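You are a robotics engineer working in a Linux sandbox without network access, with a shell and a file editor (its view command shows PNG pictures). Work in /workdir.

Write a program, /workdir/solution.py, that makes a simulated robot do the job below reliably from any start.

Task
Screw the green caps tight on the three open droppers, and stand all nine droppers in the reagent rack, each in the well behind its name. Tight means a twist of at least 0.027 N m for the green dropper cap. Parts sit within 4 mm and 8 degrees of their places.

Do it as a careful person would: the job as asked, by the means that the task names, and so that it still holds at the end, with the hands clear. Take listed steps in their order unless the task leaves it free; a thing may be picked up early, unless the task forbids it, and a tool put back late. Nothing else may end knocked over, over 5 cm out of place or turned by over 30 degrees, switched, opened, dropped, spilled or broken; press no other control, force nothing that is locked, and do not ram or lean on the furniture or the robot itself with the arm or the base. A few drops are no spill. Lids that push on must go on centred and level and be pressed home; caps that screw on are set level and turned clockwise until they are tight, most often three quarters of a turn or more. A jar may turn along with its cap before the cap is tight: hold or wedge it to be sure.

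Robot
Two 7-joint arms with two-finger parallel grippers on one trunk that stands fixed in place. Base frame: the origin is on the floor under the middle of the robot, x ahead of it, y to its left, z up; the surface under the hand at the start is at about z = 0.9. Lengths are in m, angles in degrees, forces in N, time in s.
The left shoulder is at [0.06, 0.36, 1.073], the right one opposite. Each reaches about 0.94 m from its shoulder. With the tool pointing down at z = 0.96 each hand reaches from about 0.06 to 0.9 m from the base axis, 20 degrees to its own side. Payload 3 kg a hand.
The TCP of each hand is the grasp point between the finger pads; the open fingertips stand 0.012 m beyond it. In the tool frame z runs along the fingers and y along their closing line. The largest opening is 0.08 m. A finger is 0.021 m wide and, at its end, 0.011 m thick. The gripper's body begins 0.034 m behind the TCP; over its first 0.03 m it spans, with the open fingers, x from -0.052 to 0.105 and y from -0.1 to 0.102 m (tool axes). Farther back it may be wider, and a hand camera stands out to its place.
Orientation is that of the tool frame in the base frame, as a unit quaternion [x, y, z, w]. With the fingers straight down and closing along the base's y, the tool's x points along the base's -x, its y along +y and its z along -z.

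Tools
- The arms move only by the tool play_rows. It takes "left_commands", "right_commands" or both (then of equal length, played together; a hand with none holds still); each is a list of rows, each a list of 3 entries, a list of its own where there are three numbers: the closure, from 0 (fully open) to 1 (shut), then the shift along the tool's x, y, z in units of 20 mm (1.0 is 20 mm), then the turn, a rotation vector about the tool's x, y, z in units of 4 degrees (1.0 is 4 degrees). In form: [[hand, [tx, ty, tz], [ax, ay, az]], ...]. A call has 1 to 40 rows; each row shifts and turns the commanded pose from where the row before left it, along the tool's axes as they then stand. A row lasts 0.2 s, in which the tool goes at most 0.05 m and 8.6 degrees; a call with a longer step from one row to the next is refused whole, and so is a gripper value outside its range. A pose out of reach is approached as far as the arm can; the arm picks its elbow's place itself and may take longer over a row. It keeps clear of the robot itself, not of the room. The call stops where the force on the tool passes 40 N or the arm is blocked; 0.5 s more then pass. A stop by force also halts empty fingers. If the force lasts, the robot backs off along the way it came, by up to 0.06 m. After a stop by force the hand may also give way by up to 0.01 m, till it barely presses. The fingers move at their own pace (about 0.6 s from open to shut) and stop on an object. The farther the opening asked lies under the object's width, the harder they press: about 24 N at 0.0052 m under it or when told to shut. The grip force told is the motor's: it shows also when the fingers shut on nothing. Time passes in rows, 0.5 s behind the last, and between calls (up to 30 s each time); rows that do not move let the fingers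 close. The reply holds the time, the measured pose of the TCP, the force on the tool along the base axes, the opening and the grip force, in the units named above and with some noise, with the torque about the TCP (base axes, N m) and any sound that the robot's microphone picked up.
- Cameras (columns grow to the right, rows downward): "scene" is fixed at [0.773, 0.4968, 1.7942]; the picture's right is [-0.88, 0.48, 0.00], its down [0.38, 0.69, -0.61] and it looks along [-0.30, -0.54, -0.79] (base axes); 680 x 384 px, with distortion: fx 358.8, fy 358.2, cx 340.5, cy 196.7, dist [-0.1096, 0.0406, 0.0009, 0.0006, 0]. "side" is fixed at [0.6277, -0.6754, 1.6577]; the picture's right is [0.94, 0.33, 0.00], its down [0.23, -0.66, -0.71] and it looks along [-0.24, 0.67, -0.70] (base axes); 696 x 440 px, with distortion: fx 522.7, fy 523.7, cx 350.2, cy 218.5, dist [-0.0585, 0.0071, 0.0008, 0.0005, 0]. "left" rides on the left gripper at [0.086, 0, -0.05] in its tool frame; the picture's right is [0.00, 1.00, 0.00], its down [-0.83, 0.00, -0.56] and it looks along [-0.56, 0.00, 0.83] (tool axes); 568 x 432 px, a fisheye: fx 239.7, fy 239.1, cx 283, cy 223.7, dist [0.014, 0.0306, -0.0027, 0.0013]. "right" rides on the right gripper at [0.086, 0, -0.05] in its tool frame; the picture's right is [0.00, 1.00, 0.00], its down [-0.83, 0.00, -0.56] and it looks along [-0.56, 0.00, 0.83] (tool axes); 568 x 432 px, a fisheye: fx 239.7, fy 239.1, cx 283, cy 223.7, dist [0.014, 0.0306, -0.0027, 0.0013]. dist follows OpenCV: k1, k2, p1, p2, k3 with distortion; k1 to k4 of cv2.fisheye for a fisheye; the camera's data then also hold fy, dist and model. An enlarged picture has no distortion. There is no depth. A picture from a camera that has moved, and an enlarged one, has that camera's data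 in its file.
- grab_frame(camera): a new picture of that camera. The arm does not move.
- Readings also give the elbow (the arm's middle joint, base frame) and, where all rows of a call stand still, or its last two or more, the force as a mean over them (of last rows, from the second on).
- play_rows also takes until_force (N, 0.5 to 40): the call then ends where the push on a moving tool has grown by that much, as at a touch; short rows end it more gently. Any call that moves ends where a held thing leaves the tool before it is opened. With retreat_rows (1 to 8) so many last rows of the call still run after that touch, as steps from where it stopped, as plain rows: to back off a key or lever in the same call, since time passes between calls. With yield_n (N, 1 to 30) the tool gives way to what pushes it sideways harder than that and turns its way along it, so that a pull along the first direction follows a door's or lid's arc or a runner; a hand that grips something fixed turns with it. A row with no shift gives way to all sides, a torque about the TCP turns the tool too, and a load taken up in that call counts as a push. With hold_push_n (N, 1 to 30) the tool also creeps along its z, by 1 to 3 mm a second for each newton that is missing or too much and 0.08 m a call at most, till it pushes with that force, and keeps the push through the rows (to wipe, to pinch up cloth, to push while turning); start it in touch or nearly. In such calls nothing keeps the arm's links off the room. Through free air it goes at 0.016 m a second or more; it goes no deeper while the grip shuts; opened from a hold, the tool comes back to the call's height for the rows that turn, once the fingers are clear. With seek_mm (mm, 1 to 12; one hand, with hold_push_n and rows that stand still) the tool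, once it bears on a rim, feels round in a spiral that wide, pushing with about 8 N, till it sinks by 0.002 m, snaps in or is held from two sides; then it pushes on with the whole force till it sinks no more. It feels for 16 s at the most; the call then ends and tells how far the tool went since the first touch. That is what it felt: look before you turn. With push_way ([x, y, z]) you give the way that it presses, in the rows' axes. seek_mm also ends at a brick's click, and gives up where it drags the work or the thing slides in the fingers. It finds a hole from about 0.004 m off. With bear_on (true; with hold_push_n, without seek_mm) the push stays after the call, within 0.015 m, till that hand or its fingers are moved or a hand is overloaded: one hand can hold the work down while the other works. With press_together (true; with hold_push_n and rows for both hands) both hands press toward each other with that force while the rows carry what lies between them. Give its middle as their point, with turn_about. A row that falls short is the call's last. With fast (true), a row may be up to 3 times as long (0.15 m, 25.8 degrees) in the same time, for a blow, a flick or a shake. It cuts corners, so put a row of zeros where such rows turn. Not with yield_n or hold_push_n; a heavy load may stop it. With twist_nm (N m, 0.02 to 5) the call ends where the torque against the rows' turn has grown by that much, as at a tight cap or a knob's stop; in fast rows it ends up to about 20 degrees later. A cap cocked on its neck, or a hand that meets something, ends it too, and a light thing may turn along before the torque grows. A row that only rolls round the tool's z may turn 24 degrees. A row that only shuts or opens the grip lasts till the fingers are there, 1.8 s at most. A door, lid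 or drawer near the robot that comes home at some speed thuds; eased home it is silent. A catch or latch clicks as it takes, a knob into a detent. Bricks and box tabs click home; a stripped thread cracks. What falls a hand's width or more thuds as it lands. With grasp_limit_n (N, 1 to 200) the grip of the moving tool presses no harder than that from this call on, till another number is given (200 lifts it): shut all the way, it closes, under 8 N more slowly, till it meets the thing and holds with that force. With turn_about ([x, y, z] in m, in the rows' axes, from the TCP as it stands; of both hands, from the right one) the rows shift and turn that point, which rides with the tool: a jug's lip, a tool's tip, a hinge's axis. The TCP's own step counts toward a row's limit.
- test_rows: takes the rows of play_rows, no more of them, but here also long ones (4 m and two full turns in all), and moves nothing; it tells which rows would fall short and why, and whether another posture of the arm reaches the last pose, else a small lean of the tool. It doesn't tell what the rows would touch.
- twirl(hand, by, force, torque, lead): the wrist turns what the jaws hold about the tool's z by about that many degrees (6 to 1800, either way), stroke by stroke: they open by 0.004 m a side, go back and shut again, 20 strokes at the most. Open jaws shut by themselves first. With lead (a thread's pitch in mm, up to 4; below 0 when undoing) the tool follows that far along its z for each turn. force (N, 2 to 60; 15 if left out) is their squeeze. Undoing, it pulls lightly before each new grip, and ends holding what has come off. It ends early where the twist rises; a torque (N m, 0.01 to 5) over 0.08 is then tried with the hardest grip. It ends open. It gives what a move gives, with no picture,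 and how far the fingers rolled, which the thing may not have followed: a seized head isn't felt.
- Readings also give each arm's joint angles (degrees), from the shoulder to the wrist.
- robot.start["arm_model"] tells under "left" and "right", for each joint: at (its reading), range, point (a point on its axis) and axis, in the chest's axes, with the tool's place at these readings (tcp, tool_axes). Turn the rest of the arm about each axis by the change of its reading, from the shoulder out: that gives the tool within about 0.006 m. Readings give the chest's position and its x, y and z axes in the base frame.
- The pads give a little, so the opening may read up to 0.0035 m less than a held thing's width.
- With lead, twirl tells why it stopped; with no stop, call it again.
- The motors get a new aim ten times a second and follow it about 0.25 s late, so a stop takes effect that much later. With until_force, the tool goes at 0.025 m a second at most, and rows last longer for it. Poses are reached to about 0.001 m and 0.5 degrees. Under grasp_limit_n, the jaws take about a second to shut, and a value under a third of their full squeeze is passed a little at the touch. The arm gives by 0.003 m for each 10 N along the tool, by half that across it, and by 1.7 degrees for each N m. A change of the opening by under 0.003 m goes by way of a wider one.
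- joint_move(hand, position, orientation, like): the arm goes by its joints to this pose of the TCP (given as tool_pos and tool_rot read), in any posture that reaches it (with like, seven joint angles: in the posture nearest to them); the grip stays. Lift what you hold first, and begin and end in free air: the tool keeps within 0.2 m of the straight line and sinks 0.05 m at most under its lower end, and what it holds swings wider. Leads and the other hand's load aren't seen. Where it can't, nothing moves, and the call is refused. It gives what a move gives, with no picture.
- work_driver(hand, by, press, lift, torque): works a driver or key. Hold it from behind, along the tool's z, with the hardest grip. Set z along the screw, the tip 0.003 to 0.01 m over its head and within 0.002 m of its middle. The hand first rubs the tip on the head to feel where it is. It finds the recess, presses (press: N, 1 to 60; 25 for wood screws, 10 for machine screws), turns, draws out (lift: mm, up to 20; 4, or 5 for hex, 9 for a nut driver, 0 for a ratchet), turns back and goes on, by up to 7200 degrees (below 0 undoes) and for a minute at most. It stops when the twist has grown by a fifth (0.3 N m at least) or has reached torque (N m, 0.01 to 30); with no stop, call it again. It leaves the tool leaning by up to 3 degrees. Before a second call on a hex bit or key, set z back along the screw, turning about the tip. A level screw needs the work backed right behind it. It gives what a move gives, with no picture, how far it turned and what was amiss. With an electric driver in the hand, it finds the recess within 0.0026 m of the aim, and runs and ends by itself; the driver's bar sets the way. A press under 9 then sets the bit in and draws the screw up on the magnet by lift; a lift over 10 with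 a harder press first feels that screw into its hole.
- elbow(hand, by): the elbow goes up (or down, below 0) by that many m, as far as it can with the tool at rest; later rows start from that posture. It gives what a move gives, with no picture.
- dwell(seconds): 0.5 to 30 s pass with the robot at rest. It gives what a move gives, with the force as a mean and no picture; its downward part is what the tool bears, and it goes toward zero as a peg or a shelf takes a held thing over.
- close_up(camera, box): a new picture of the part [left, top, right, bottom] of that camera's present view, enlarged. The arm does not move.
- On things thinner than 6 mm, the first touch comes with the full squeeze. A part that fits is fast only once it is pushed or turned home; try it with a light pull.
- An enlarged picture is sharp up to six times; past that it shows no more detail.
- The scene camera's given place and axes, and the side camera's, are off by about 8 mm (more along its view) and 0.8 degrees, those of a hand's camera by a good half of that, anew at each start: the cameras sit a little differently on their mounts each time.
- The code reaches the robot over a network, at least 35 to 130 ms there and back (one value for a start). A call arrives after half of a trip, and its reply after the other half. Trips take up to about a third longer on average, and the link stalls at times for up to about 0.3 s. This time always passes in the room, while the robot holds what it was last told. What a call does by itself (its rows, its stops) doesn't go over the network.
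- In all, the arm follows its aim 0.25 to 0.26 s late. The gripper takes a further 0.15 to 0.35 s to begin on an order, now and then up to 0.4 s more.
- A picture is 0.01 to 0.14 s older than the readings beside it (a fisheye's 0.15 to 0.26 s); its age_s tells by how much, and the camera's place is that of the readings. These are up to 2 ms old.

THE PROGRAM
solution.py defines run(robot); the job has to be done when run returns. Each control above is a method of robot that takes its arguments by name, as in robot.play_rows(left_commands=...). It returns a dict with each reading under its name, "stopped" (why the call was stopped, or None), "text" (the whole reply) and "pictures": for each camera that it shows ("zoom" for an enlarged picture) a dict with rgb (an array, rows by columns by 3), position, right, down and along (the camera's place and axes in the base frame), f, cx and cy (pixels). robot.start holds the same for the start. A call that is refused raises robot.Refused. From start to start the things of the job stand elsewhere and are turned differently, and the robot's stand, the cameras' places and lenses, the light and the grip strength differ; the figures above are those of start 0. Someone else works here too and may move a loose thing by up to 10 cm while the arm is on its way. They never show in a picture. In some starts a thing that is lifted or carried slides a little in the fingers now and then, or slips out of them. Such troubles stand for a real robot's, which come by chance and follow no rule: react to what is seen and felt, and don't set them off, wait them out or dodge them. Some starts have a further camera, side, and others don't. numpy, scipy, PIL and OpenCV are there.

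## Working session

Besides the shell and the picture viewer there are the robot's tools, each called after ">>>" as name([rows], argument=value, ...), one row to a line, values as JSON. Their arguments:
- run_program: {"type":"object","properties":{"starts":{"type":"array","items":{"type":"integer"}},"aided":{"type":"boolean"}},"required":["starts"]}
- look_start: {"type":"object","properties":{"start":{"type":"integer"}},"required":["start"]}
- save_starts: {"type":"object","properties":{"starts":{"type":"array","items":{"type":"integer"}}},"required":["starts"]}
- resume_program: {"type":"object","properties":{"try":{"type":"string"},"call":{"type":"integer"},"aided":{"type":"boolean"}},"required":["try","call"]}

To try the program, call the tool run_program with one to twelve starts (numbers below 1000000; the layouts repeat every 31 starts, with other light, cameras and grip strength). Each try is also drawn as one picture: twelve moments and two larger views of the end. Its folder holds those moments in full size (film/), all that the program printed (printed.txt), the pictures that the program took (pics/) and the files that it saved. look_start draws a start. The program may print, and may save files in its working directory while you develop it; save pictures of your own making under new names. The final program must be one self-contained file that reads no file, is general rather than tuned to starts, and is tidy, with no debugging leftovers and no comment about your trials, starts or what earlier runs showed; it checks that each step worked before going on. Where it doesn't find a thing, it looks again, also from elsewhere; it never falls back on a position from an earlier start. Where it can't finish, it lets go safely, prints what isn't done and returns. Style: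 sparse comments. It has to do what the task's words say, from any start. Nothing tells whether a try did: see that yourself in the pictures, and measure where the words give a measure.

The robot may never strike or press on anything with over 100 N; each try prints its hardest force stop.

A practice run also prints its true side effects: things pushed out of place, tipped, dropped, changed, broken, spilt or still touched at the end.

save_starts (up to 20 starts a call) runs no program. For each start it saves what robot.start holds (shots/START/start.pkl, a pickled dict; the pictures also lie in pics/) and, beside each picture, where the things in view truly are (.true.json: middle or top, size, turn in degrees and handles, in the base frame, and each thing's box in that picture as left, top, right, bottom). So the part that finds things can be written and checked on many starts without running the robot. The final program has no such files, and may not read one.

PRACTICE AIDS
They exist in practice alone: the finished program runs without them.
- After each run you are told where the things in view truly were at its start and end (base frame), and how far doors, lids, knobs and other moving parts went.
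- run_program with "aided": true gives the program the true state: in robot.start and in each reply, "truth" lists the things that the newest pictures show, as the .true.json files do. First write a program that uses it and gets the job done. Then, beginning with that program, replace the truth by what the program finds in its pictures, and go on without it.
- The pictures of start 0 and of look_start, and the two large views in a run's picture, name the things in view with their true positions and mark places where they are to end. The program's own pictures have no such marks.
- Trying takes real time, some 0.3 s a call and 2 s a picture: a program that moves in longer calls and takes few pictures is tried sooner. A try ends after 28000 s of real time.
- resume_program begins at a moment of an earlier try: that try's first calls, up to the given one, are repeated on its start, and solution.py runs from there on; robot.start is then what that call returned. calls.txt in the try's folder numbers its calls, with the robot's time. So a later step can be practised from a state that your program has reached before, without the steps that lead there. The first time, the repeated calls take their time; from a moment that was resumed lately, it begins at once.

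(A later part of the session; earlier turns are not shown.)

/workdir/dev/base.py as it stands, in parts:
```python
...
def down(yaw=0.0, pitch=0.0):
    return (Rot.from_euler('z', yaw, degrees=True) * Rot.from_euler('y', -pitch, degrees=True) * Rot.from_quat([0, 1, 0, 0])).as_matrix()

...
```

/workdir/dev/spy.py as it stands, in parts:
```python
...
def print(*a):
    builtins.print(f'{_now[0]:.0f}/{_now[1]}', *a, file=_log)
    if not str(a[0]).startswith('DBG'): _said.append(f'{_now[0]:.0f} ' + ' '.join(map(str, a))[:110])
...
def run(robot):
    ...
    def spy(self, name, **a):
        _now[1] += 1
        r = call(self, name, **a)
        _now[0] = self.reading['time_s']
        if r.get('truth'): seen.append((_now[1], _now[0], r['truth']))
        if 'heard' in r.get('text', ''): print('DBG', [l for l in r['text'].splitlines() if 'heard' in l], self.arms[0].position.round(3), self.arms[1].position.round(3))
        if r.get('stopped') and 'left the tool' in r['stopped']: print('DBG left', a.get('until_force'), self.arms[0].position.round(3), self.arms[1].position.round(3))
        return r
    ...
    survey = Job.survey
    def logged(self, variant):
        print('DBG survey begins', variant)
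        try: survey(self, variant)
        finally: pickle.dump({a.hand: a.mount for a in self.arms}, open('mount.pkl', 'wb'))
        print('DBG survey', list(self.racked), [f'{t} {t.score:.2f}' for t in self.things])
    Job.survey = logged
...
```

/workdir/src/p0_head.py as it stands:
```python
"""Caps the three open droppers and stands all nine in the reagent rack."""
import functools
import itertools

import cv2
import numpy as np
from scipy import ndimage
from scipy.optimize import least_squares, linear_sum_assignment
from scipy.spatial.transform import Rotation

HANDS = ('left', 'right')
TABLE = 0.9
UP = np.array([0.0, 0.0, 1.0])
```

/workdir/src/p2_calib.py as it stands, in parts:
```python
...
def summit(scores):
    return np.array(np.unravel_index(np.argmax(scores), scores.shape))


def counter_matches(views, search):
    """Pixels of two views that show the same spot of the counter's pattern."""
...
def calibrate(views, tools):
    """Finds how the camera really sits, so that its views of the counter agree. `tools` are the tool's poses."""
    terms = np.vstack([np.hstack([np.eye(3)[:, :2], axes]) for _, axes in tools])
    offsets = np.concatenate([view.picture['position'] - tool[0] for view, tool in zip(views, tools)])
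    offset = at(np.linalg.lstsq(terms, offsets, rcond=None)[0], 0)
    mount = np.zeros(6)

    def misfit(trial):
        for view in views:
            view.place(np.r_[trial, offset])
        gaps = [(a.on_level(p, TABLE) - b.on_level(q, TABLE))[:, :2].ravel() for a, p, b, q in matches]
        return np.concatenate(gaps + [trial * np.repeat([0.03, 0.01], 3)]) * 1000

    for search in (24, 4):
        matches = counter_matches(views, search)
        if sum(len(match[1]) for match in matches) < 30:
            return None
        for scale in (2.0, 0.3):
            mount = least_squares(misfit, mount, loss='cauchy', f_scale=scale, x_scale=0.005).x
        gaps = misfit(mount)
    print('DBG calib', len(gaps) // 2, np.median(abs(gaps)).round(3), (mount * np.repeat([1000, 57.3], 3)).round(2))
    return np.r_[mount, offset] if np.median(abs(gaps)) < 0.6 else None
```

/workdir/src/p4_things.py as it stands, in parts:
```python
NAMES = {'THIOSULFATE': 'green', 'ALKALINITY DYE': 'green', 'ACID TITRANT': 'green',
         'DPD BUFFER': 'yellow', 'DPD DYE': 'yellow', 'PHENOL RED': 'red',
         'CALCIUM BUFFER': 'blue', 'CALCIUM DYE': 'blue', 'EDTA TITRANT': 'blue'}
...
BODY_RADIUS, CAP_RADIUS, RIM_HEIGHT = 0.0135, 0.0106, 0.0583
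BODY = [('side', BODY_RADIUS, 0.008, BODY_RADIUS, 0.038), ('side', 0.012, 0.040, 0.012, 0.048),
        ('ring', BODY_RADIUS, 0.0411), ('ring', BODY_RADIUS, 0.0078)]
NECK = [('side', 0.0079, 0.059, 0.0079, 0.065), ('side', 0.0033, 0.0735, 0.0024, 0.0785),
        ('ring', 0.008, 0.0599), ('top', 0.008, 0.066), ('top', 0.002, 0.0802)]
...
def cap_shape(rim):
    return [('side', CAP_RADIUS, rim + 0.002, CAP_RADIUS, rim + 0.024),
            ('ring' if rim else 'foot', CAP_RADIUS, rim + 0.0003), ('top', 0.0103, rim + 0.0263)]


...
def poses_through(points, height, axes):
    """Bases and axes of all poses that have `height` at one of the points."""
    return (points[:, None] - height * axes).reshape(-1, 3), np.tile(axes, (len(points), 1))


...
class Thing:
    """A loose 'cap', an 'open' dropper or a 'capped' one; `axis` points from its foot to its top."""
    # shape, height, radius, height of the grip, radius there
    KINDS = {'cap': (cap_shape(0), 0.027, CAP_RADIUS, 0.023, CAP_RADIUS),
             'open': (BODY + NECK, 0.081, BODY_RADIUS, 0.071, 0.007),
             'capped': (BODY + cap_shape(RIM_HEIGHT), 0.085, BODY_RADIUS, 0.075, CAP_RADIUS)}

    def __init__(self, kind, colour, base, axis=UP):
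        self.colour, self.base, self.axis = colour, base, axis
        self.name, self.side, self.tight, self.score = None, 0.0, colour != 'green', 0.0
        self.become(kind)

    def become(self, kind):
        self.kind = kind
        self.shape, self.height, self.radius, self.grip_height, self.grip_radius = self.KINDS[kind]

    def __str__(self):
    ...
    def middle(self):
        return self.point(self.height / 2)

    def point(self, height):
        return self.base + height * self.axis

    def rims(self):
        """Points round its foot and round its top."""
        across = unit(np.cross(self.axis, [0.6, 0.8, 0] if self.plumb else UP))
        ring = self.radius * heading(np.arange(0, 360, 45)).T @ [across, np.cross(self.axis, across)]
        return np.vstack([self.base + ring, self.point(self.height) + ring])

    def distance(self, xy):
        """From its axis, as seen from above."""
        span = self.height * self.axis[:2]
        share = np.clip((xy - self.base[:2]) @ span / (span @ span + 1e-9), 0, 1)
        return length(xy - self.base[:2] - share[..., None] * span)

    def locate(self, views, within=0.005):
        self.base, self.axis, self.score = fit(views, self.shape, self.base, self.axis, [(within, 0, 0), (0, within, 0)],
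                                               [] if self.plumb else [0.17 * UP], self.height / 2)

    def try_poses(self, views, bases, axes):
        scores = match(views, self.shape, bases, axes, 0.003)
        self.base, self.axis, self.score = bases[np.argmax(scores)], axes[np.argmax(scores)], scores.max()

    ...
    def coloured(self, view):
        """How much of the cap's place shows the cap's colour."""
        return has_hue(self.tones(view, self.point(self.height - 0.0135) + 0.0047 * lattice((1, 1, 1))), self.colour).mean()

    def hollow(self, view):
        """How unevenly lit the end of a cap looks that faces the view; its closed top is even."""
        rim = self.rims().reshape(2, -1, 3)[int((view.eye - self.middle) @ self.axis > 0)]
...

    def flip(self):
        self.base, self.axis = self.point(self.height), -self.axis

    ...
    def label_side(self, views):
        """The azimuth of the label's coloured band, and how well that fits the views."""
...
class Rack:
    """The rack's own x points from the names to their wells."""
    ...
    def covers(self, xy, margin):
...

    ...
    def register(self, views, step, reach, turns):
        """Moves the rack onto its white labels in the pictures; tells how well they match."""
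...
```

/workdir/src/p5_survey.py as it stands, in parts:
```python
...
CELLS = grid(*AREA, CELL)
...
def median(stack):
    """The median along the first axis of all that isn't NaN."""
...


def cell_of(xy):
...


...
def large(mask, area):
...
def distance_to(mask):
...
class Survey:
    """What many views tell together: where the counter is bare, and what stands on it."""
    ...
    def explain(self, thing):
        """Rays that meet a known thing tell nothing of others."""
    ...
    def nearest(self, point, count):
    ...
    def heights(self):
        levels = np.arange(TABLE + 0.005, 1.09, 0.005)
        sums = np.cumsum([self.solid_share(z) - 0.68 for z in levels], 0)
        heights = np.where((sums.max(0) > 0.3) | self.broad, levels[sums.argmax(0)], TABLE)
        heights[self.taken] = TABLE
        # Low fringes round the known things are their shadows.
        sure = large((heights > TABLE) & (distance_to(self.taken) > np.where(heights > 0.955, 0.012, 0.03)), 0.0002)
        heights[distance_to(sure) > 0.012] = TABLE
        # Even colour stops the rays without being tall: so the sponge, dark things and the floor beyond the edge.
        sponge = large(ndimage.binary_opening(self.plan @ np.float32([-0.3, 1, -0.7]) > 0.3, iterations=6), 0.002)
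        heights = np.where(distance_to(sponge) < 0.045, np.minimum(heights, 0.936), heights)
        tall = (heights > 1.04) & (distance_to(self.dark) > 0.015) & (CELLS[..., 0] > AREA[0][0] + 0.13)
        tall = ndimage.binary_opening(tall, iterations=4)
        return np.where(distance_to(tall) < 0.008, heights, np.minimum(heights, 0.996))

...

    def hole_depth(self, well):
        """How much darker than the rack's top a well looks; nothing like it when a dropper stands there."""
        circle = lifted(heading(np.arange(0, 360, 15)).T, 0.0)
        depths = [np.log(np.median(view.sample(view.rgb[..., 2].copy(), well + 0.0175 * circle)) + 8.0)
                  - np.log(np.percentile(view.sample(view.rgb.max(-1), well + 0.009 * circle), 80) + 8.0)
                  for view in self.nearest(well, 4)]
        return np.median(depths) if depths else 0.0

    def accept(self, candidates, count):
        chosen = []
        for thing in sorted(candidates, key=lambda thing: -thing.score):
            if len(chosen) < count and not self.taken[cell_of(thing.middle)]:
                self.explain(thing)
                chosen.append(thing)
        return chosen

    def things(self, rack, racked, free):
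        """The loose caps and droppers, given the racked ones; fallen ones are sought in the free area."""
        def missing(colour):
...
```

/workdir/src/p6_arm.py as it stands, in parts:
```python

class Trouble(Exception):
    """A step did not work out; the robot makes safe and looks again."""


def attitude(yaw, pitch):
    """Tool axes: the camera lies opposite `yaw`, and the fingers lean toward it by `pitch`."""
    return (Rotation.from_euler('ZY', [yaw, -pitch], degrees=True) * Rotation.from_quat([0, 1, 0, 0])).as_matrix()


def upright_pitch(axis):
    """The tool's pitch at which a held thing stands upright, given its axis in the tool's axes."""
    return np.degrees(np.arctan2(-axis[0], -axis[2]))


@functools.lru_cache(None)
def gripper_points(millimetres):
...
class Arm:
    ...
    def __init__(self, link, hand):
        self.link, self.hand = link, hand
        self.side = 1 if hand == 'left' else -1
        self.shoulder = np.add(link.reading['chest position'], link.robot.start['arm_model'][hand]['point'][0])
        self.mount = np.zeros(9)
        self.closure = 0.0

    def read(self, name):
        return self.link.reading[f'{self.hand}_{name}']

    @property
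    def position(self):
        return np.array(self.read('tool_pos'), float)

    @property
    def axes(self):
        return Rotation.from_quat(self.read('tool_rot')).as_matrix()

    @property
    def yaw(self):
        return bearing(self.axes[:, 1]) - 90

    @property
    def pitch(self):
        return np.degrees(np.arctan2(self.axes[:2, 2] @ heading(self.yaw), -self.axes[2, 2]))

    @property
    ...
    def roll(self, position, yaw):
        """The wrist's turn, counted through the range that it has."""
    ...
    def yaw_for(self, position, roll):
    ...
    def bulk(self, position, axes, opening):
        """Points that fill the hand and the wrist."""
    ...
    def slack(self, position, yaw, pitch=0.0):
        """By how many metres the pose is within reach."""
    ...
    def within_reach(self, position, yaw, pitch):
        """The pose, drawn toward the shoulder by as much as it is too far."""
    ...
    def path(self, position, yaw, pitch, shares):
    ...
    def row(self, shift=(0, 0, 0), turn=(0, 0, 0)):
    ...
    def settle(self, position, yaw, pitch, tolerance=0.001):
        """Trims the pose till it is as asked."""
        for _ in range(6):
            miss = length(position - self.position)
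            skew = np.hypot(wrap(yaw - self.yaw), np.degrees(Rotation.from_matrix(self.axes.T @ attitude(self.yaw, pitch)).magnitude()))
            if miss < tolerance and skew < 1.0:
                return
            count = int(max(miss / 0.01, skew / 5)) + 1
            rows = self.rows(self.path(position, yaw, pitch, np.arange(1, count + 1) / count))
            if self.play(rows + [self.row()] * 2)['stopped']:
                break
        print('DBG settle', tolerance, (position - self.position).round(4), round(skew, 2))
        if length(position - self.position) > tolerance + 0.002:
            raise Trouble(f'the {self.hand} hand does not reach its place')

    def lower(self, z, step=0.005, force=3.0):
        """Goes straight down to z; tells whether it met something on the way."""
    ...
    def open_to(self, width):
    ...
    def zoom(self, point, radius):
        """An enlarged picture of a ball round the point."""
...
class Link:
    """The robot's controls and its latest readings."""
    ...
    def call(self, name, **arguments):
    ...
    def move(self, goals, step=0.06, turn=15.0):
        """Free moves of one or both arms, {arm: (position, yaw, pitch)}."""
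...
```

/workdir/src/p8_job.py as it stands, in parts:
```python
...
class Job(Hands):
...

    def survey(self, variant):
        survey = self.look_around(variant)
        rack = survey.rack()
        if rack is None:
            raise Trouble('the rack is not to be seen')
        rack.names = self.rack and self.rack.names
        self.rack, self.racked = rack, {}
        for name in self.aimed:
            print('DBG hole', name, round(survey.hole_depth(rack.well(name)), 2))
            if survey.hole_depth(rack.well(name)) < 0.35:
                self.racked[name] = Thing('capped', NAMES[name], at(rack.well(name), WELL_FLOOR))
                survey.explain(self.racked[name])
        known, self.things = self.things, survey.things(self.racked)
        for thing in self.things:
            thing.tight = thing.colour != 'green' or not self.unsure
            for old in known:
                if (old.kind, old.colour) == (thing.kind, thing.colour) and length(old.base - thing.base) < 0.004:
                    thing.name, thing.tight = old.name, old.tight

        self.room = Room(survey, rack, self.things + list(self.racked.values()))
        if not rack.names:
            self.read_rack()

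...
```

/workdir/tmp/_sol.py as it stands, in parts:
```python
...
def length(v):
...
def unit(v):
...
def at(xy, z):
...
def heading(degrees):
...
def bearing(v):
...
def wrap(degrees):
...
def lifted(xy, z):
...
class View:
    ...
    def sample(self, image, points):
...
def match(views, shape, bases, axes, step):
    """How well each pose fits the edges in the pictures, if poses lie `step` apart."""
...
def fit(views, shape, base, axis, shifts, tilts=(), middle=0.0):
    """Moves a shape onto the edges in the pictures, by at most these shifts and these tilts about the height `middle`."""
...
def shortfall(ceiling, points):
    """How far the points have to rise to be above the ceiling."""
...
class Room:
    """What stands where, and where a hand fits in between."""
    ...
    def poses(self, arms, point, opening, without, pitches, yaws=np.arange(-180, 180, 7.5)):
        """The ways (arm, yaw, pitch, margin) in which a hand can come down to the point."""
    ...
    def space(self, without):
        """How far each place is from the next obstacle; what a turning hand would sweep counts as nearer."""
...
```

View /workdir/tmp/a.png

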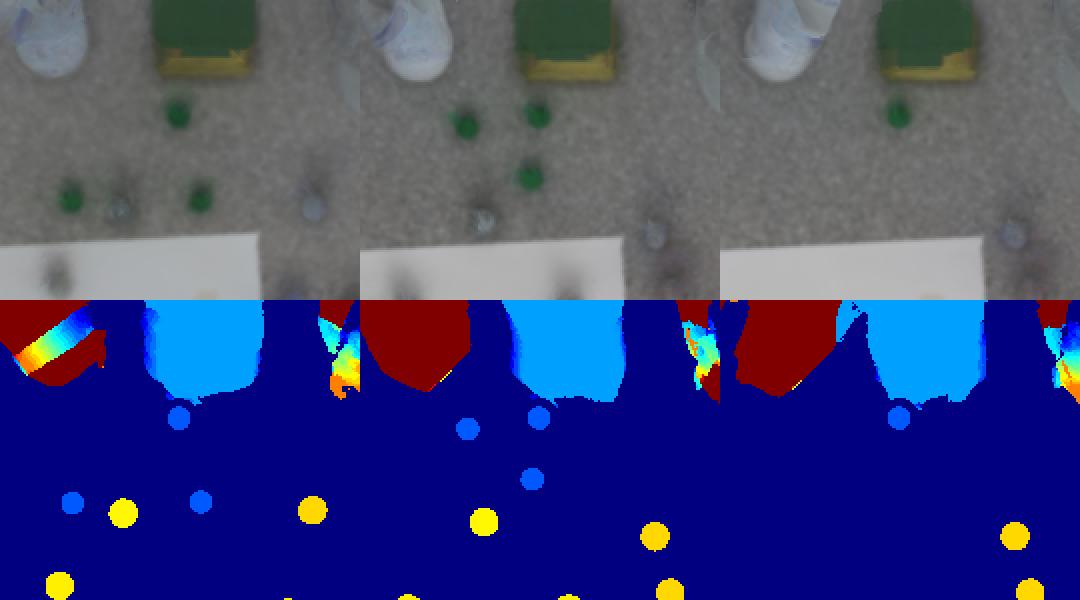

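```bash
cd /workdir; python3 - <<'E'
import re
p='src/p5_survey.py'; s=open(p).read()
old=s[s.index("        sponge = large("):s.index("        tall = (heights > 1.04)")]
new='''        sponge = distance_to(large(ndimage.binary_opening(self.plan @ np.float32([-0.3, 1, -0.7]) > 0.3, iterations=6), 0.002))
        heights = np.where(sponge < 0.045, np.minimum(heights, 0.936), heights)
        heights[(sponge > 0.003) & (sponge < 0.045) & (distance_to(self.taken) < 0.02)] = TABLE
'''
s=s.replace(old,new); open(p,'w').write(s)

p='src/p4_things.py'; s=open(p).read()
s=s.replace('''    # shape, height, radius, height of the grip, radius there
    KINDS = {'cap': (cap_shape(0), 0.027, CAP_RADIUS, 0.023, CAP_RADIUS),
             'open': (BODY + NECK, 0.081, BODY_RADIUS, 0.071, 0.007),
             'capped': (BODY + cap_shape(RIM_HEIGHT), 0.085, BODY_RADIUS, 0.075, CAP_RADIUS)}
''','''    # shape, height, radius, height of the grip, width there
    KINDS = {'cap': (cap_shape(0), 0.027, CAP_RADIUS, 0.023, 2 * CAP_RADIUS),
             'open': (BODY + NECK, 0.081, BODY_RADIUS, 0.05, 0.026),
             'capped': (BODY + cap_shape(RIM_HEIGHT), 0.085, BODY_RADIUS, 0.075, 2 * CAP_RADIUS)}
''')
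s=s.replace('''self.grip_height, self.grip_radius = self.KINDS[kind]
''','''self.grip_height, self.width = self.KINDS[kind]
        self.opening = self.width + 0.012
''')
s=s.replace('''    def point(self, height):
''','''    @property
    def grip(self):
        """Where the TCP goes to take it; the fingertips stay above what it rests on."""
        height = np.interp(self.axis[2], (-1, 0, 1), (0.004, 0.018, self.grip_height)) if self.kind == 'cap' else self.grip_height
        point = self.point(height)
        return at(point, max(point[2], self.rims()[:, 2].min() + 0.0185))

    def point(self, height):
''')
open(p,'w').write(s)
E
cat > src/p8_hands.py <<'E'


# Where the left hand looks from (x, y, yaw, pitch); the right one's poses are mirrored.
LOOKOUTS = [((0.44, 0.08, 0, 0), (0.44, 0.36, 0, 0)), ((0.46, 0.38, 10, 0), (0.44, 0.08, 0, 0)),
            ((0.64, 0.42, 30, 0), (0.62, 0.08, 70, 10)), ((0.62, 0.08, 70, 0), (0.62, 0.38, 60, 0)),
            ((0.68, 0.08, -10, 0), (0.68, 0.36, -10, 0)), ((0.68, 0.36, -90, 0), (0.68, 0.08, -90, 0)),
            ((0.76, 0.32, -170, -10), (0.74, 0.06, -170, -15)), ((0.74, 0.06, -170, -15), (0.76, 0.32, -170, -10)),
            ((0.54, 0.18, -140, 0), (0.54, 0.28, -140, 0))]
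LOOKOUT_HEIGHT, TRAVEL_HEIGHT = 1.17, 1.003
PITCHES = (0, -10, -20, -30, -40, -50, 10, 18, 25)
WORKPLACE = np.array([0.46, 0.14])
EMPTY = 0.003


def resting_pitch(kind, axis):
    """The pitch at which a held thing is put down, and how far it then is from upright. `axis` is in the tool's axes."""
    upright = np.degrees(np.arctan2(-axis[0], -axis[2]))
    for turn in (0, 90, -90, 180, -180):
        low, high, play = (-70, 45, 8) if kind != 'cap' and not turn else (-50, 30, 25)
        pitch = np.clip(upright + turn, low, high)
        if abs(upright + turn - pitch) <= play:
            break
    return pitch, abs(turn) + abs(upright + turn - pitch)


class Hold:
    """How a thing sits in the fingers, in the tool's axes."""

    def __init__(self, arm, thing):
        self.arm, self.thing = arm, thing
        self.base, self.rims = ((points - arm.position) @ arm.axes for points in (thing.base, thing.rims()))
        self.axis, self.side = thing.axis @ arm.axes, thing.side - arm.yaw
        self.pitch, self.tilt = resting_pitch(thing.kind, self.axis)

    def now(self):
        """The thing, brought up to date with the hand's pose."""
        arm, thing = self.arm, self.thing
        if arm.width < EMPTY:
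            raise Trouble(f'the {thing} has left the fingers')
        thing.base, thing.axis, thing.side = arm.position + arm.axes @ self.base, arm.axes @ self.axis, self.side + arm.yaw
        return thing

    def pose(self, place, yaw):
        """The tool's pose that rests the thing on the place."""
        axes = attitude(yaw, self.pitch)
        lowest = (np.vstack([self.rims, [(0.0105, 0, 0.012), (-0.0105, 0, 0.012)]]) @ axes[2]).min()
        return place - at(axes @ self.base, lowest), yaw, self.pitch


class Hands:
    """Looking, picking up and putting down."""

    def __init__(self, robot):
        self.link = Link(robot)
        self.arms = self.link.arms
        self.room = self.active = self.hold = None
        self.calibrated = False

    def look_around(self, variant):
        """Pictures from all over the counter; each variant takes them from somewhat other places."""
        views, tools = {arm: [] for arm in self.arms}, {arm: [] for arm in self.arms}
        shift, turn = (0.025 * heading(137 * variant) - [0.015, 0], 10 * np.sin(2 * variant)) if variant else (0, 0)
        self.park()
        for arm in self.arms:
            self.rise(arm, LOOKOUT_HEIGHT)
        for pair in LOOKOUTS:
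            self.link.move({arm: arm.within_reach(at(np.add((x, y), shift) * [1, arm.side], LOOKOUT_HEIGHT), (yaw + turn) * arm.side, pitch)
                            for arm, (x, y, yaw, pitch) in zip(self.arms, pair)})
            for arm in self.arms:
                views[arm].append(arm.view())
                tools[arm].append((arm.position, arm.axes))
        self.link.move({arm: arm.parking for arm in self.arms})
        for arm in () if self.calibrated else self.arms:
            arm.mount = calibrate(views[arm], tools[arm])
        self.calibrated = True
        return Survey([view for arm in self.arms for view in views[arm]])

    def sky(self):
        return self.room.sky([self.hold and self.hold.thing])

    def clear_height(self, arm, sky, position, axes):
        """The lowest level of the TCP at which the hand and its load are above the sky."""
        points = arm.bulk(position, axes, arm.width)
        if self.hold:
            points = np.vstack([points, position + self.hold.rims @ axes.T])
        return position[2] + shortfall(sky, points)

    def rise(self, arm, z):
        if arm.position[2] < z - 0.003:
            self.link.move({arm: arm.within_reach(at(arm.position, z), arm.yaw, arm.pitch)}, step=0.03)

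    def withdraw(self, arm):
        self.rise(arm, self.clear_height(arm, self.sky(), arm.position, arm.axes))

    def park(self):
        if self.active:
            self.hover(self.active, *self.active.parking)
            self.active = None

    def hover(self, arm, point, yaw, pitch=0.0):
        """Brings the hand to the point, or as low over it as is safe."""
        if self.active is not arm:
            self.park()
            self.active = arm
        self.withdraw(arm)
        sky = self.sky()
        low = max(self.clear_height(arm, sky, point, attitude(yaw, pitch)), point[2])
        if length(point[:2] - arm.position[:2]) > 0.03:
            sky = np.maximum(sky, TRAVEL_HEIGHT)
        way = max(self.clear_height(arm, sky, *pose) for pose in arm.path(point, yaw, pitch, np.linspace(0, 1, 40)))
        self.rise(arm, way)
        for z in (way, low) if way > low + 0.005 else (low,):
            self.link.move({arm: arm.within_reach(at(point, max(z, way * (way <= low + 0.005))), yaw, pitch)}, step=0.04 if self.hold else 0.06)

    def descend(self, arm, point, yaw, pitch, tolerance=0.001):
        """Goes straight down to a pose through what should be free air."""
        if arm.position[2] > point[2] + 0.003:
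            arm.settle(at(point, arm.position[2]), yaw, pitch)
            if arm.lower(point[2]):
                raise Trouble(f'the {arm.hand} hand was stopped on its way down')
        arm.settle(point, yaw, pitch, tolerance)

    def inspect(self, arm, thing, earlier=()):
        """Finds a thing again, from close by."""
        view, before = arm.zoom(thing.middle, thing.height / 2 + 0.016), thing.middle
        thing.locate([*earlier, view], 0.01 if thing.plumb else 0.005)
        print('DBG inspect', thing, ((thing.middle - before) * 1000).round(1), round(thing.score, 2), round(thing.coloured(view), 2))
        if length(thing.middle - before) > 0.007 or thing.score < 0.27 or (thing.kind != 'open' and thing.coloured(view) < 0.6):
            raise Trouble(f'the {thing} is no longer there')
        return view

    def inspect_held(self):
        """Finds whether the held thing has slid or tilted in the fingers."""
        arm, thing = self.hold.arm, self.hold.now()
        views = [arm.zoom(thing.middle, thing.height / 2 + 0.018)]
        shape = thing.shape + [('foot', 0.0125, 0.0008)] * (thing.kind != 'cap')
        base, _, score = fit(views, shape, thing.base, thing.axis, [0.012 * thing.axis])
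        print('DBG held', thing, 'slide', round((base - thing.base) @ thing.axis * 1000, 1), round(score, 2), round(arm.width, 4))
        if length(base - thing.base) > 0.0027:
            thing.base = base
        if thing.kind != 'cap':
            base, axis, tilted = fit(views, shape, thing.base, thing.axis, [0.003 * thing.axis], [0.3 * arm.axes[:, 1]],
                                     (arm.position - thing.base) @ thing.axis)
            print('DBG   tilt', round(np.degrees(length(axis - thing.axis)), 1), round(tilted, 2))
            if length(axis - thing.axis) > 0.044 and tilted > 1.15 * score:
                thing.base, thing.axis = base, axis
        self.hold = Hold(arm, thing)

    def best(self, poses, cost=lambda arm, yaw, pitch: 0):
        """The roomiest pose; of equals, the one that is the least trouble."""
        return max(poses, key=lambda pose: pose[3] + 0.0005 * (pose[0] is self.active) - cost(*pose[:3]), default=None)

    def grasp_for(self, thing, arms, pitches=PITCHES, without=()):
        """The best way to take the thing; one that doesn't stand is taken so that it can be turned upright."""
        def cost(arm, yaw, pitch):
            swing = 4e-6 * abs(arm.roll(thing.base, yaw) - arm.roll(arm.position, arm.yaw))
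            if thing.standing:
                return swing + 0.0001 * abs(pitch) + 0.002 * bool(pitch)
            resting, tilt = resting_pitch(thing.kind, thing.axis @ attitude(yaw, pitch))
            return swing + 0.0003 * tilt + 0.00005 * abs(resting)

        yaws = np.arange(-180, 180, 7.5) if thing.plumb else bearing(thing.axis) + np.array([0, 180])
        pitches = pitches if thing.standing else range(-50, 31, 5 + 5 * thing.plumb)
        return self.best(self.room.poses(arms, thing.grip, thing.opening, [thing, *without], pitches, yaws), cost)

    def grasp(self, thing, pose):
        arm, yaw, pitch = pose[:3]
        print('DBG grasp', thing, arm.hand, *np.round(pose[1:], 3), thing.axis.round(2))
        self.hover(arm, thing.grip + 0.03 * UP, yaw, pitch)
        arm.open_to(thing.opening)
        self.inspect(arm, thing)
        if not thing.plumb:
            yaw += wrap(2 * (bearing(thing.axis) - yaw)) / 2
        for height in (thing.point(thing.height)[2] - thing.grip[2] + 0.015 if thing.standing else 0.024, 0):
            self.descend(arm, thing.grip + height * UP, yaw, pitch, 0.0015)
        arm.open_to(0)
        print('DBG   width', round(arm.width, 4), ((arm.position - thing.grip) @ arm.axes * 1000).round(1))
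        if abs(arm.width - thing.width) > 0.005:
            raise Trouble(f'the fingers did not get hold of the {thing}')
        # The closing fingers have centred it and set it square.
        closing = arm.axes[:, 1]
        thing.axis = unit(thing.axis - closing * (thing.axis @ closing))
        thing.base = thing.base + closing * ((arm.position - thing.base) @ closing)
        self.hold = Hold(arm, thing)

    def release(self):
        arm, thing = self.hold.arm, self.hold.now()
        self.hold = None
        # The arm gives under its push; that is taken back first, so that the fingers don't drop.
        push = arm.read('wrist_force')[2]
        if push > 6:
            arm.shift(0.0003 * (push - 3) * UP)
        arm.open_to(thing.opening)
        if thing.standing:
            thing.axis = UP

    def yaw_at(self, place, liking):
        """The best yaw for putting the held thing down there, if there is any."""
        hold = self.hold
        point = at(place, hold.pose(place, 0)[0][2])
        pose = self.best(self.room.poses([hold.arm], point, hold.thing.opening, [hold.thing], [hold.pitch]),
                         lambda arm, yaw, pitch: 2e-5 * abs(wrap(yaw - liking)) - 0.1 * min(arm.slack(point, yaw, pitch), 0.04))
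        return pose and pose[1]

    def bring(self, place, yaw):
        """Carries the held thing over the place."""
        self.hover(self.hold.arm, *self.hold.pose(place, yaw))
        self.inspect_held()

    def fit_for_turning(self, thing, gap):
        """Where the thing would stand on the bare counter with room around, and within both hands' full reach."""
        reach = np.max([abs(length(CELLS - arm.shoulder[:2]) - 0.53) for arm in self.arms], 0)
        return (self.room.space([thing]) > gap) & (self.room.bare > gap - 0.032) & (reach < 0.255 - gap)

    def free_place(self):
        """A place and a yaw for putting the held thing down; one that may roll or tip is given more room."""
        arm, thing = self.hold.arm, self.hold.thing
        wanted = 0.075 if self.hold.tilt < 1 and abs(self.hold.pitch) < 31 else 0.13
        costs = (length(CELLS - WORKPLACE) + 5 * np.maximum(wanted - self.room.space([thing]), 0)
                 + 5 * np.maximum(self.room.edge + 0.07 + wanted - CELLS[..., 0], 0))
        costs[~self.fit_for_turning(thing, 0.058)] = np.inf
        for _ in range(10):
            place = at(CELLS[tuple(summit(-costs))], TABLE)
            yaw = self.yaw_at(place, arm.yaw_for(place, arm.roll(arm.position, arm.yaw))) if costs.min() < np.inf else None
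            if yaw is not None:
                return place, yaw
            costs[length(CELLS - place[:2]) < 0.04] = np.inf
        raise Trouble(f'there is no free place for the {thing}')

    def set_down(self):
        arm = self.hold.arm
        place, yaw = self.free_place()
        self.bring(place, yaw)
        self.descend(arm, *self.hold.pose(place + 0.007 * UP, yaw))
        touched = arm.lower(arm.position[2] - 0.016, 0.001, 2.5)
        thing = self.hold.now()
        print('DBG set down', touched, thing.base.round(4), thing.axis.round(2), round(yaw), round(self.hold.pitch))
        if not touched:
            raise Trouble(f'the {thing} does not reach the counter')
        self.release()
        thing.base[2] = TABLE if thing.standing else thing.base[2]

    def make_safe(self):
        """Puts down what is still held, and opens the hand."""
        arm = self.active
        if self.hold:
            self.link.call('dwell', seconds=1.0)
            try:
                if self.hold.now().rims()[:, 2].min() > TABLE + 0.003:
                    self.set_down()
                else:
                    self.release()
            except Trouble as trouble:
                if arm.width > EMPTY:
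                    print(trouble)
                    arm.lower(TABLE + 0.015, 0.003)
        self.hold = None
        if arm:
            arm.open_to(min(max(arm.width + 0.01, 0.033), arm.OPENING) if arm.closure > 0.99 else arm.width)
E
git mv 2>/dev/null; mv src/p8_job.py tmp/p8_job_old2.py
cat > src/p9_job.py <<'E'


class Job(Hands):
    PATIENCE = 7

    def __init__(self, robot):
        super().__init__(robot)
        self.rack, self.things, self.racked = None, [], {}
        self.free = np.zeros(CELLS.shape[:2], bool)
        self.surveys, self.stale, self.all_tight = 0, True, False

    def survey(self):
        self.surveys += 1
        survey = self.look_around(self.surveys - 1)
        rack = survey.rack()
        if rack is None:
            raise Trouble('the rack is not to be seen')
        self.rack, rack.names = rack, self.rack and self.rack.names
        self.follow_rack()
        self.racked = {name: thing for name, thing in self.racked.items() if survey.shows_racked(thing)}
        for thing in self.racked.values():
            survey.explain(thing)
        known, self.things = self.things, survey.things(rack, list(self.racked.values()), self.free)
        for thing in self.things:
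            thing.tight = thing.kind == 'capped' and (thing.colour != 'green' or self.all_tight)
            for old in known:
                if (old.kind, old.colour) == (thing.kind, thing.colour) and length(old.middle - thing.middle) < 0.005:
                    thing.name, thing.tight = old.name, old.tight or thing.tight
        self.room = Room(survey, rack, self.things + list(self.racked.values()))
        self.free |= self.room.clear | rack.covers(CELLS, 0.04)
        self.stale = False

    def follow_rack(self):
        for name, thing in self.racked.items():
            thing.base = at(self.rack.well(name), Rack.FLOOR)

    def of_kind(self, kind):
        """The things of a kind that stand on the counter, the nearest first."""
        return sorted((thing for thing in self.things if thing.kind == kind and not self.astray(thing)),
                      key=lambda thing: thing.base[0])

    def astray(self, thing):
        return not thing.standing or self.rack.covers(thing.base[:2], 0)

    def blocker(self, thing):
        """A standing thing that keeps the hands from this one."""
        others = sorted((other for other in self.room.things if other is not thing and other.standing),
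                        key=lambda other: other.distance(thing.grip[:2]) - other.height)
        for count in range(1, min(len(others), 6) + 1):
            if self.grasp_for(thing, self.arms, without=others[:count]):
                return others[count - 1]

    def access(self, thing, depth=3):
        """A way to take the thing; what stands in that way is moved off."""
        for _ in range(5):
            pose = self.grasp_for(thing, self.arms)
            other = depth and not pose and self.blocker(thing)
            if not other:
                break
            self.relocate(other, depth - 1)
        if not pose:
            raise Trouble(f'no hand gets at the {thing}')
        return pose

    def relocate(self, thing, depth=3):
        self.grasp(thing, self.access(thing, depth))
        if thing not in self.things:
            self.things.append(self.racked.pop(thing.name))
        self.set_down()

    def examine(self, thing):
        """Looks from a slant which end of a lying cap or open dropper is its top."""
        for arm, yaw in itertools.product(self.arms, bearing(thing.axis) + np.array([0, 180, 35, -35, 145, -145])):
            point = at(thing.middle[:2] - 0.04 * heading(yaw), 0.98)
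            if arm.slack(point + 0.04 * UP, yaw, 15) < 0.005:
                continue
            self.hover(arm, point, yaw, 15)
            view = arm.zoom(thing.middle, thing.height / 2 + 0.02)
            if thing.kind == 'open':
                middles = thing.middle + np.outer(np.arange(-0.033, 0.034, 0.002), thing.axis)
                thing.try_poses([view], *poses_through(middles, thing.height / 2, np.outer([1, -1], thing.axis)))
            thing.locate([view])
            print('DBG examine', thing, round(bearing(thing.axis)), round(yaw), round(thing.score, 2), round(thing.hollow(view), 2), thing.coloured(view))
            if thing.score > 0.27 and (thing.kind == 'open' or thing.coloured(view) > 0.6):
                if thing.kind == 'cap' and (thing.hollow(view) > 0.3) == ((view.eye - thing.middle) @ thing.axis > 0):
                    thing.flip()
                return
        raise Trouble(f'the {thing} cannot be made out')

    def tidy_up(self, things):
        """Stands one thing that has gone astray on the counter; tells whether there was one to be got at."""
        astray = [thing for thing in things if self.astray(thing) and (self.grasp_for(thing, self.arms) or self.blocker(thing))]
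        if astray:
            thing = astray[self.surveys % len(astray)]
            if thing.kind != 'capped' and abs(thing.axis[2]) < 0.1:
                self.examine(thing)
            self.stale = True
            self.relocate(thing)
        return bool(astray)

    def turning_pose(self, arm, bottle):
        """The hand straight above, with the whole range of the wrist left for turning clockwise."""
        return arm, arm.yaw_for(bottle.base, 145 - 45 * arm.side), 0.0

    def seat(self, bottle):
        """Sets the held cap on the bottle's neck; one that lands on the neck's rim is lifted and set anew."""
        arm, yaw, _ = self.turning_pose(self.hold.arm, bottle)
        for _ in range(3):
            views = []
            for turn in (-90, 0):
                self.hover(arm, bottle.point(0.12), yaw + turn)
                views.append(self.inspect(arm, bottle, views))
            aim = yaw if abs(self.hold.pitch) < 3 else self.yaw_at(bottle.point(RIM_HEIGHT), yaw, [bottle])
            if aim is None:
                break
            self.bring(bottle.point(0.097), aim)
            for miss in (0, 0.0008, -0.0008):
                self.descend(arm, *self.hold.pose(bottle.point(0.0715) + at(miss * heading(aim), 0), aim), 0.0003)
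                before = self.hold.now().base - bottle.base
                touched = arm.lower(arm.position[2] - 0.016, 0.001, 3.0)
                rim = self.hold.now().base - bottle.base
                print('DBG seat', touched, (before * 1000).round(1), (rim * 1000).round(1), arm.read('wrist_force'), round(self.hold.pitch))
                if touched and rim[2] < 0.0648:
                    return
                arm.shift(UP * (0.0715 - rim[2]))
        raise Trouble(f'the cap does not go onto the {bottle}')

    def twist(self, degrees, push):
        """Turns the cap, clockwise if above 0, pressing the bottle onto the counter; tells how far, and whether it met the stop."""
        arm = self.hold.arm
        start = arm.roll(arm.position, arm.yaw)
        rows = [arm.row()] * 4 + [arm.row(turn=(0, 0, 4 * np.sign(degrees)))] * min(int(abs(degrees) / 4), 36)
        stopped = arm.play(rows, hold_push_n=push, turn_about=[*self.hold.base[:2], 0.0], **{'twist_nm': 0.04} if degrees > 0 else {})['stopped']
        turned = start - arm.roll(arm.position, arm.yaw)
        print('DBG twist', round(turned), stopped and stopped[:60], arm.position.round(4), arm.read('wrist_force'), arm.read('wrist_torque'), round(arm.width, 4))
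        self.hold.now().base[2] = TABLE
        if stopped and 'torque' not in stopped:
            raise Trouble(f'the turning was stopped: {stopped}')
        return turned, bool(stopped)

    def let_go(self, bottle):
        """Releases a bottle that stands on the counter."""
        arm = self.hold.arm
        centre = arm.position + arm.axes @ at(self.hold.base, 0) if abs(self.hold.pitch) < 3 else self.hold.now().base
        self.release()
        bottle.base, bottle.axis = at(centre, TABLE), UP

    def tighten(self, arm, bottle):
        """Turns the cap till it has stopped the hand twice running, and checks that it sits down on the bottle."""
        bottle.shape = BODY + cap_shape(RIM_HEIGHT)[:1]
        total, stops = 0, 0
        while total < 1100 and stops < 2:
            if not self.hold:
                self.grasp(bottle, self.turning_pose(arm, bottle))
            left = arm.roll(arm.position, arm.yaw) + 45 * arm.side + 148
            turned, stopped = self.twist(left, 13 if total < 500 else 20)
            total += max(turned, 10)
            stops = (stops if turned < 25 else 0) + 1 if stopped else 0
            if left - turned < 40 or stops == 2 or total >= 1100:
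                self.let_go(bottle)
        self.hover(arm, bottle.grip + 0.03 * UP, arm.yaw)
        view = self.inspect(arm, bottle)
        bottle.become('capped')
        body = fit([view], BODY, bottle.base, UP, [(0.002, 0, 0), (0, 0.002, 0)])[0]
        gap = fit([view], cap_shape(RIM_HEIGHT), body, UP, [0.005 * UP, 0.001 * arm.axes[:, 1]])[0][2] - body[2]
        print('DBG tight', round(total), stops, round(gap * 1000, 1))
        if stops == 2 and gap > 0.0016:
            self.grasp(bottle, (arm, arm.yaw_for(bottle.base, -45 * arm.side), 0.0))
            self.twist(-140, 13)
            self.let_go(bottle)
        if stops < 2 or gap > 0.0016:
            raise Trouble(f'the cap of the {bottle} is not tight')
        bottle.tight = True
        self.all_tight = not self.untight()

    def take_cap(self, caps):
        options = {self.grasp_for(cap, self.arms): cap for cap in caps}
        pose = self.best([pose for pose in options if pose], lambda arm, yaw, pitch: 0.0001 * abs(pitch))
        cap = options[pose] if pose else caps[self.surveys % len(caps)]
        self.grasp(cap, pose or self.access(cap))
        return cap

    def untight(self):
        return 0 if self.all_tight else 3 - sum(thing.tight and thing.colour == 'green' for thing in self.things)

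    def cap_next(self):
        if self.tidy_up([thing for thing in self.things if thing.colour == 'green']):
            return
        caps = self.of_kind('cap')
        bottles = [thing for thing in self.of_kind('capped') if not thing.tight] + self.of_kind('open') * bool(caps)
        if not bottles:
            raise Trouble('a green cap or its dropper is not to be seen or got at')
        bottle = bottles[0]
        if not self.fit_for_turning(bottle, 0.05)[cell_of(bottle.base)]:
            self.relocate(bottle)
        if bottle.kind == 'open':
            cap = self.take_cap(caps)
            self.seat(bottle)
            self.things.remove(cap)
            self.room.things.remove(cap)
            bottle.become('capped')
            bottle.base = at(self.hold.now().base, TABLE)
            self.hold = Hold(self.hold.arm, bottle)
            if abs(self.hold.pitch) >= 3:
                self.let_go(bottle)
        self.tighten(self.active or self.arms[0], bottle)

    def rack_arm(self):
        return min(self.arms, key=lambda arm: length(arm.shoulder[:2] - self.rack.centre))

    def read_rack(self):
        rack, arm = self.rack, self.rack_arm()
        spot = np.array([0.05, 0]) + 0.02 * np.sin(self.surveys - 1) * heading(137 * self.surveys)
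        self.hover(arm, rack.points(spot) + 0.16 * UP, rack.angle)
        scores = np.array([rack.read(arm.zoom(rack.points(well + Rack.LABEL), 0.033), index) for index, well in enumerate(Rack.WELLS)])
        wells, names = linear_sum_assignment(-scores)
        print('DBG rack', names, scores[wells, names].round(2), np.sort(scores)[:, -2].round(2))
        if scores[wells, names].min() < 0.4:
            raise Trouble('the names on the rack cannot be read')
        rack.names = [list(NAMES)[index] for index in names]

    def identify(self, thing):
        """Reads the dropper's name, going round it as far as needed."""
        alike = [name for name in NAMES if NAMES[name] == thing.colour]
        names = [name for name in alike if name not in self.racked and all(other.name != name for other in self.things)]
        if len(names) == 1 and not thing.name:
            thing.name = names[0]
        views, tried = [], []
        while not thing.name and len(views) < 5:
            options = []
            for side in thing.side + np.arange(-180, 180, 10):
                point, apart = at(thing.base[:2] + 0.025 * heading(side), 1.025), abs(wrap(side - np.array(tried)))
                cost = abs(wrap(side - thing.side)) + np.sum(np.maximum(90 - 3 * apart, 0) + 60 * (apart < 60) * (len(views) > 1))
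                options += [(cost + 25 * (arm is not self.rack_arm()), arm, point, side) for arm in self.arms
                            if arm.slack(point + 0.02 * UP, side + 180) > 0.004]
            if not options:
                return
            _, arm, point, side = min(options, key=lambda option: option[0])
            self.hover(arm, point, side + 180)
            views.append(self.inspect(arm, thing))
            tried.append(side)
            name = thing.read(views[-1], alike)
            thing.name = name if name in names else None
            side, band = thing.label_side(views)
            print('DBG side', round(thing.side), round(tried[-1]), side, round(band, 3))
            thing.side = side if band > 0.03 else thing.side + 120

    def insert(self, thing):
        arm, rack = self.hold.arm, self.rack
        yaw = self.yaw_at(at(rack.well(thing.name), Rack.FLOOR), rack.angle)
        if yaw is None:
            raise Trouble(f'there is no room at the well of the {thing}')
        self.bring(rack.well(thing.name), yaw)
        before = rack.well(thing.name)
        score = rack.register([arm.view()], 0.0007, 0.007, np.arange(-2, 2.1, 0.5))
        print('DBG register', round(score, 2), ((rack.well(thing.name) - before) * 1000).round(1), round(yaw - rack.angle))
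        if score < 0.4:
            raise Trouble('the rack is not where it was')
        self.follow_rack()
        self.descend(arm, *self.hold.pose(rack.well(thing.name) + 0.006 * UP, yaw), 0.0006)
        touched = arm.lower(arm.position[2] - 0.04, 0.002, 5.0)
        print('DBG insert', touched, ((self.hold.now().base - at(rack.well(thing.name), TABLE)) * 1000).round(1), arm.read('wrist_force'))
        if self.hold.now().base[2] > Rack.FLOOR + 0.012:
            self.inspect_held()
        if self.hold.now().base[2] > Rack.FLOOR + 0.012:
            reply = arm.play([arm.row()] * 3, hold_push_n=4, seek_mm=3)
            print('DBG seek', reply['stopped'], ((self.hold.now().base - at(rack.well(thing.name), TABLE)) * 1000).round(1), arm.read('wrist_force'))
        if not touched or self.hold.now().base[2] > Rack.FLOOR + 0.012:
            raise Trouble(f'the {thing} does not go into its well')
        self.release()
        self.things.remove(thing)
        self.racked[thing.name] = thing
        self.follow_rack()

    def unracked(self):
        return len(NAMES) - len(self.racked)

    def rack_next(self):
        if not self.rack.names:
            self.read_rack()
        if self.tidy_up([thing for thing in self.things if thing.tight]):
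            return
        droppers = [thing for thing in self.of_kind('capped') if thing.tight]
        if not droppers:
            raise Trouble('no further dropper is to be seen or got at')
        thing = droppers[max(self.idle - 1, 0) % len(droppers)]
        for moved in (False, True):
            if moved:
                self.relocate(thing)
            if self.grasp_for(thing, [self.rack_arm()], [0]):
                self.identify(thing)
                pose = thing.name and self.grasp_for(thing, [self.rack_arm()], [0])
                if pose:
                    self.grasp(thing, pose)
                    self.insert(thing)
                    self.stale = not self.unracked()
                    return
        raise Trouble(f'the {thing} cannot be told or taken')

    def pursue(self, step, missing):
        """Repeats the step till nothing is missing or it gets no further; looks round anew whenever in doubt."""
        self.idle, least = 0, np.inf
        while self.idle < self.PATIENCE:
            try:
                if self.stale:
                    self.idle += 1
                    self.survey()
                if not missing():
                    return
                if missing() < least:
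                    self.idle, least = 0, missing()
                step()
            except Trouble as trouble:
                print(f'Looking again: {trouble}.')
                self.stale = True
                self.make_safe()


def run(robot):
    job = Job(robot)
    try:
        job.pursue(job.cap_next, job.untight)
        job.pursue(job.rack_next, job.unracked)
        job.park()
    except Trouble as trouble:
        print(f'Giving up: {trouble}.')
    if job.untight():
        print(f'Not done: {job.untight()} of the three green caps not screwed tight.')
    if job.unracked():
        print('Not in the rack:', ', '.join(name for name in NAMES if name not in job.racked))
    if not (job.untight() or job.unracked()):
        print('The three green caps are tight, and all nine droppers stand in their wells.')
E
python3 - <<'E'
p='/workdir/src/p8_hands.py'; s=open(p).read()
s=s.replace('''        for z in (way, low) if way > low + 0.005 else (low,):
            self.link.move({arm: arm.within_reach(at(point, max(z, way * (way <= low + 0.005))), yaw, pitch)}, step=0.04 if self.hold else 0.06)
''','''        for z in (way, low) if way > low + 0.005 else (max(way, low),):
            self.link.move({arm: arm.within_reach(at(point, z), yaw, pitch)}, step=0.04 if self.hold else 0.06)
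''')
s=s.replace("def yaw_at(self, place, liking):","def yaw_at(self, place, liking, without=()):").replace("hold.thing.opening, [hold.thing], [hold.pitch]),","hold.thing.opening, [hold.thing, *without], [hold.pitch]),")
s=s.replace("return self.room.sky([self.hold and self.hold.thing])","return self.room.sky([self.hold.thing] if self.hold else [])")
open(p,'w').write(s)
p='/workdir/src/p6_arm.py'; s=open(p).read()
a=s.index('def upright_pitch'); b=s.index('@functools.lru_cache')
s=s[:a]+s[b:]
a=s.index('class Trouble'); b=s.index('def attitude')
tr=s[a:b]; s=s[:a]+s[b:]
s=s.replace('''        self.closure = 0.0
''','''        self.closure = 0.0
        self.parking = np.array([0.36, 0.56 * self.side, 1.24]), 0.0, 0.0
''',1)
s=s.replace("if length(position - self.position) > tolerance + 0.002:","if length(position - self.position) > tolerance + 0.002 or skew > 4:")
open(p,'w').write(s)
p='/workdir/src/p0_head.py'; s=open(p).read()
s+='\n\n'+tr.rstrip()+'\n'; open(p,'w').write(s)
p='/workdir/src/p2_calib.py'; s=open(p).read()
s=s.replace("            return None\n","            break\n")
s=s.replace('''    for search in (24, 4):
        matches = counter_matches(views, search)
        if sum(len(match[1]) for match in matches) < 30:
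            break
''','''    for search in (24, 4):
        matches = counter_matches(views, search)
        if sum(len(match[1]) for match in matches) < 30:
            raise Trouble('too little of the counter is to be seen')
''')
s=s.replace('''    return np.r_[mount, offset] if np.median(abs(gaps)) < 0.6 else None''','''    if np.median(abs(gaps)) > 0.6:
        raise Trouble('the views of the counter do not agree')
    return np.r_[mount, offset]''')
open(p,'w').write(s)
p='/workdir/src/p5_survey.py'; s=open(p).read()
a=s.index('    def hole_depth'); b=s.index('    def accept')
s=s[:a]+'''    def shows_racked(self, thing):
        """Whether the dropper's cap is in its place, and its well doesn't look like a dark hole."""
        well, circle = at(thing.base, Rack.TOP), lifted(heading(np.arange(0, 360, 15)).T, 0.0)
        views = self.nearest(well, 4)
        depths = [np.log(np.median(view.sample(view.rgb[..., 2].copy(), well + 0.0175 * circle)) + 8.0)
                  - np.log(np.percentile(view.sample(view.rgb.max(-1), well + 0.009 * circle), 80) + 8.0) for view in views]
        print('DBG racked', thing, np.round(depths, 2), np.round([thing.coloured(view) for view in views], 2))
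        return bool(views) and np.median(depths) < 0.35 and np.median([thing.coloured(view) for view in views]) > 0.5

'''+s[b:]
open(p,'w').write(s)
p='/workdir/dev/spy.py'; s=open(p).read()
s=s.replace("def logged(self, variant):","def logged(self):").replace("'DBG survey begins', variant","'DBG survey begins', self.surveys").replace("survey(self, variant)","survey(self)")
s=s.replace("[f'{t} {t.score:.2f}' for t in self.things]","[f'{t} {t.score:.2f}' + (' T' if t.tight and t.colour == 'green' else '') + ('' if t.standing else f' {t.axis.round(2)}') for t in self.things]")
open(p,'w').write(s)
E
python3 dev/mk.py all dev/spy.py && echo ok; grep -n "lower\b" -A3 src/p6_arm.py | head
```

```text
ok
139:    def lower(self, z, step=0.005, force=3.0):
140-        """Goes straight down to z; tells whether it met something on the way."""
141-        return self.position[2] > z and bool(self.shift(UP * (z - self.position[2]), step, until_force=force))
142-
```

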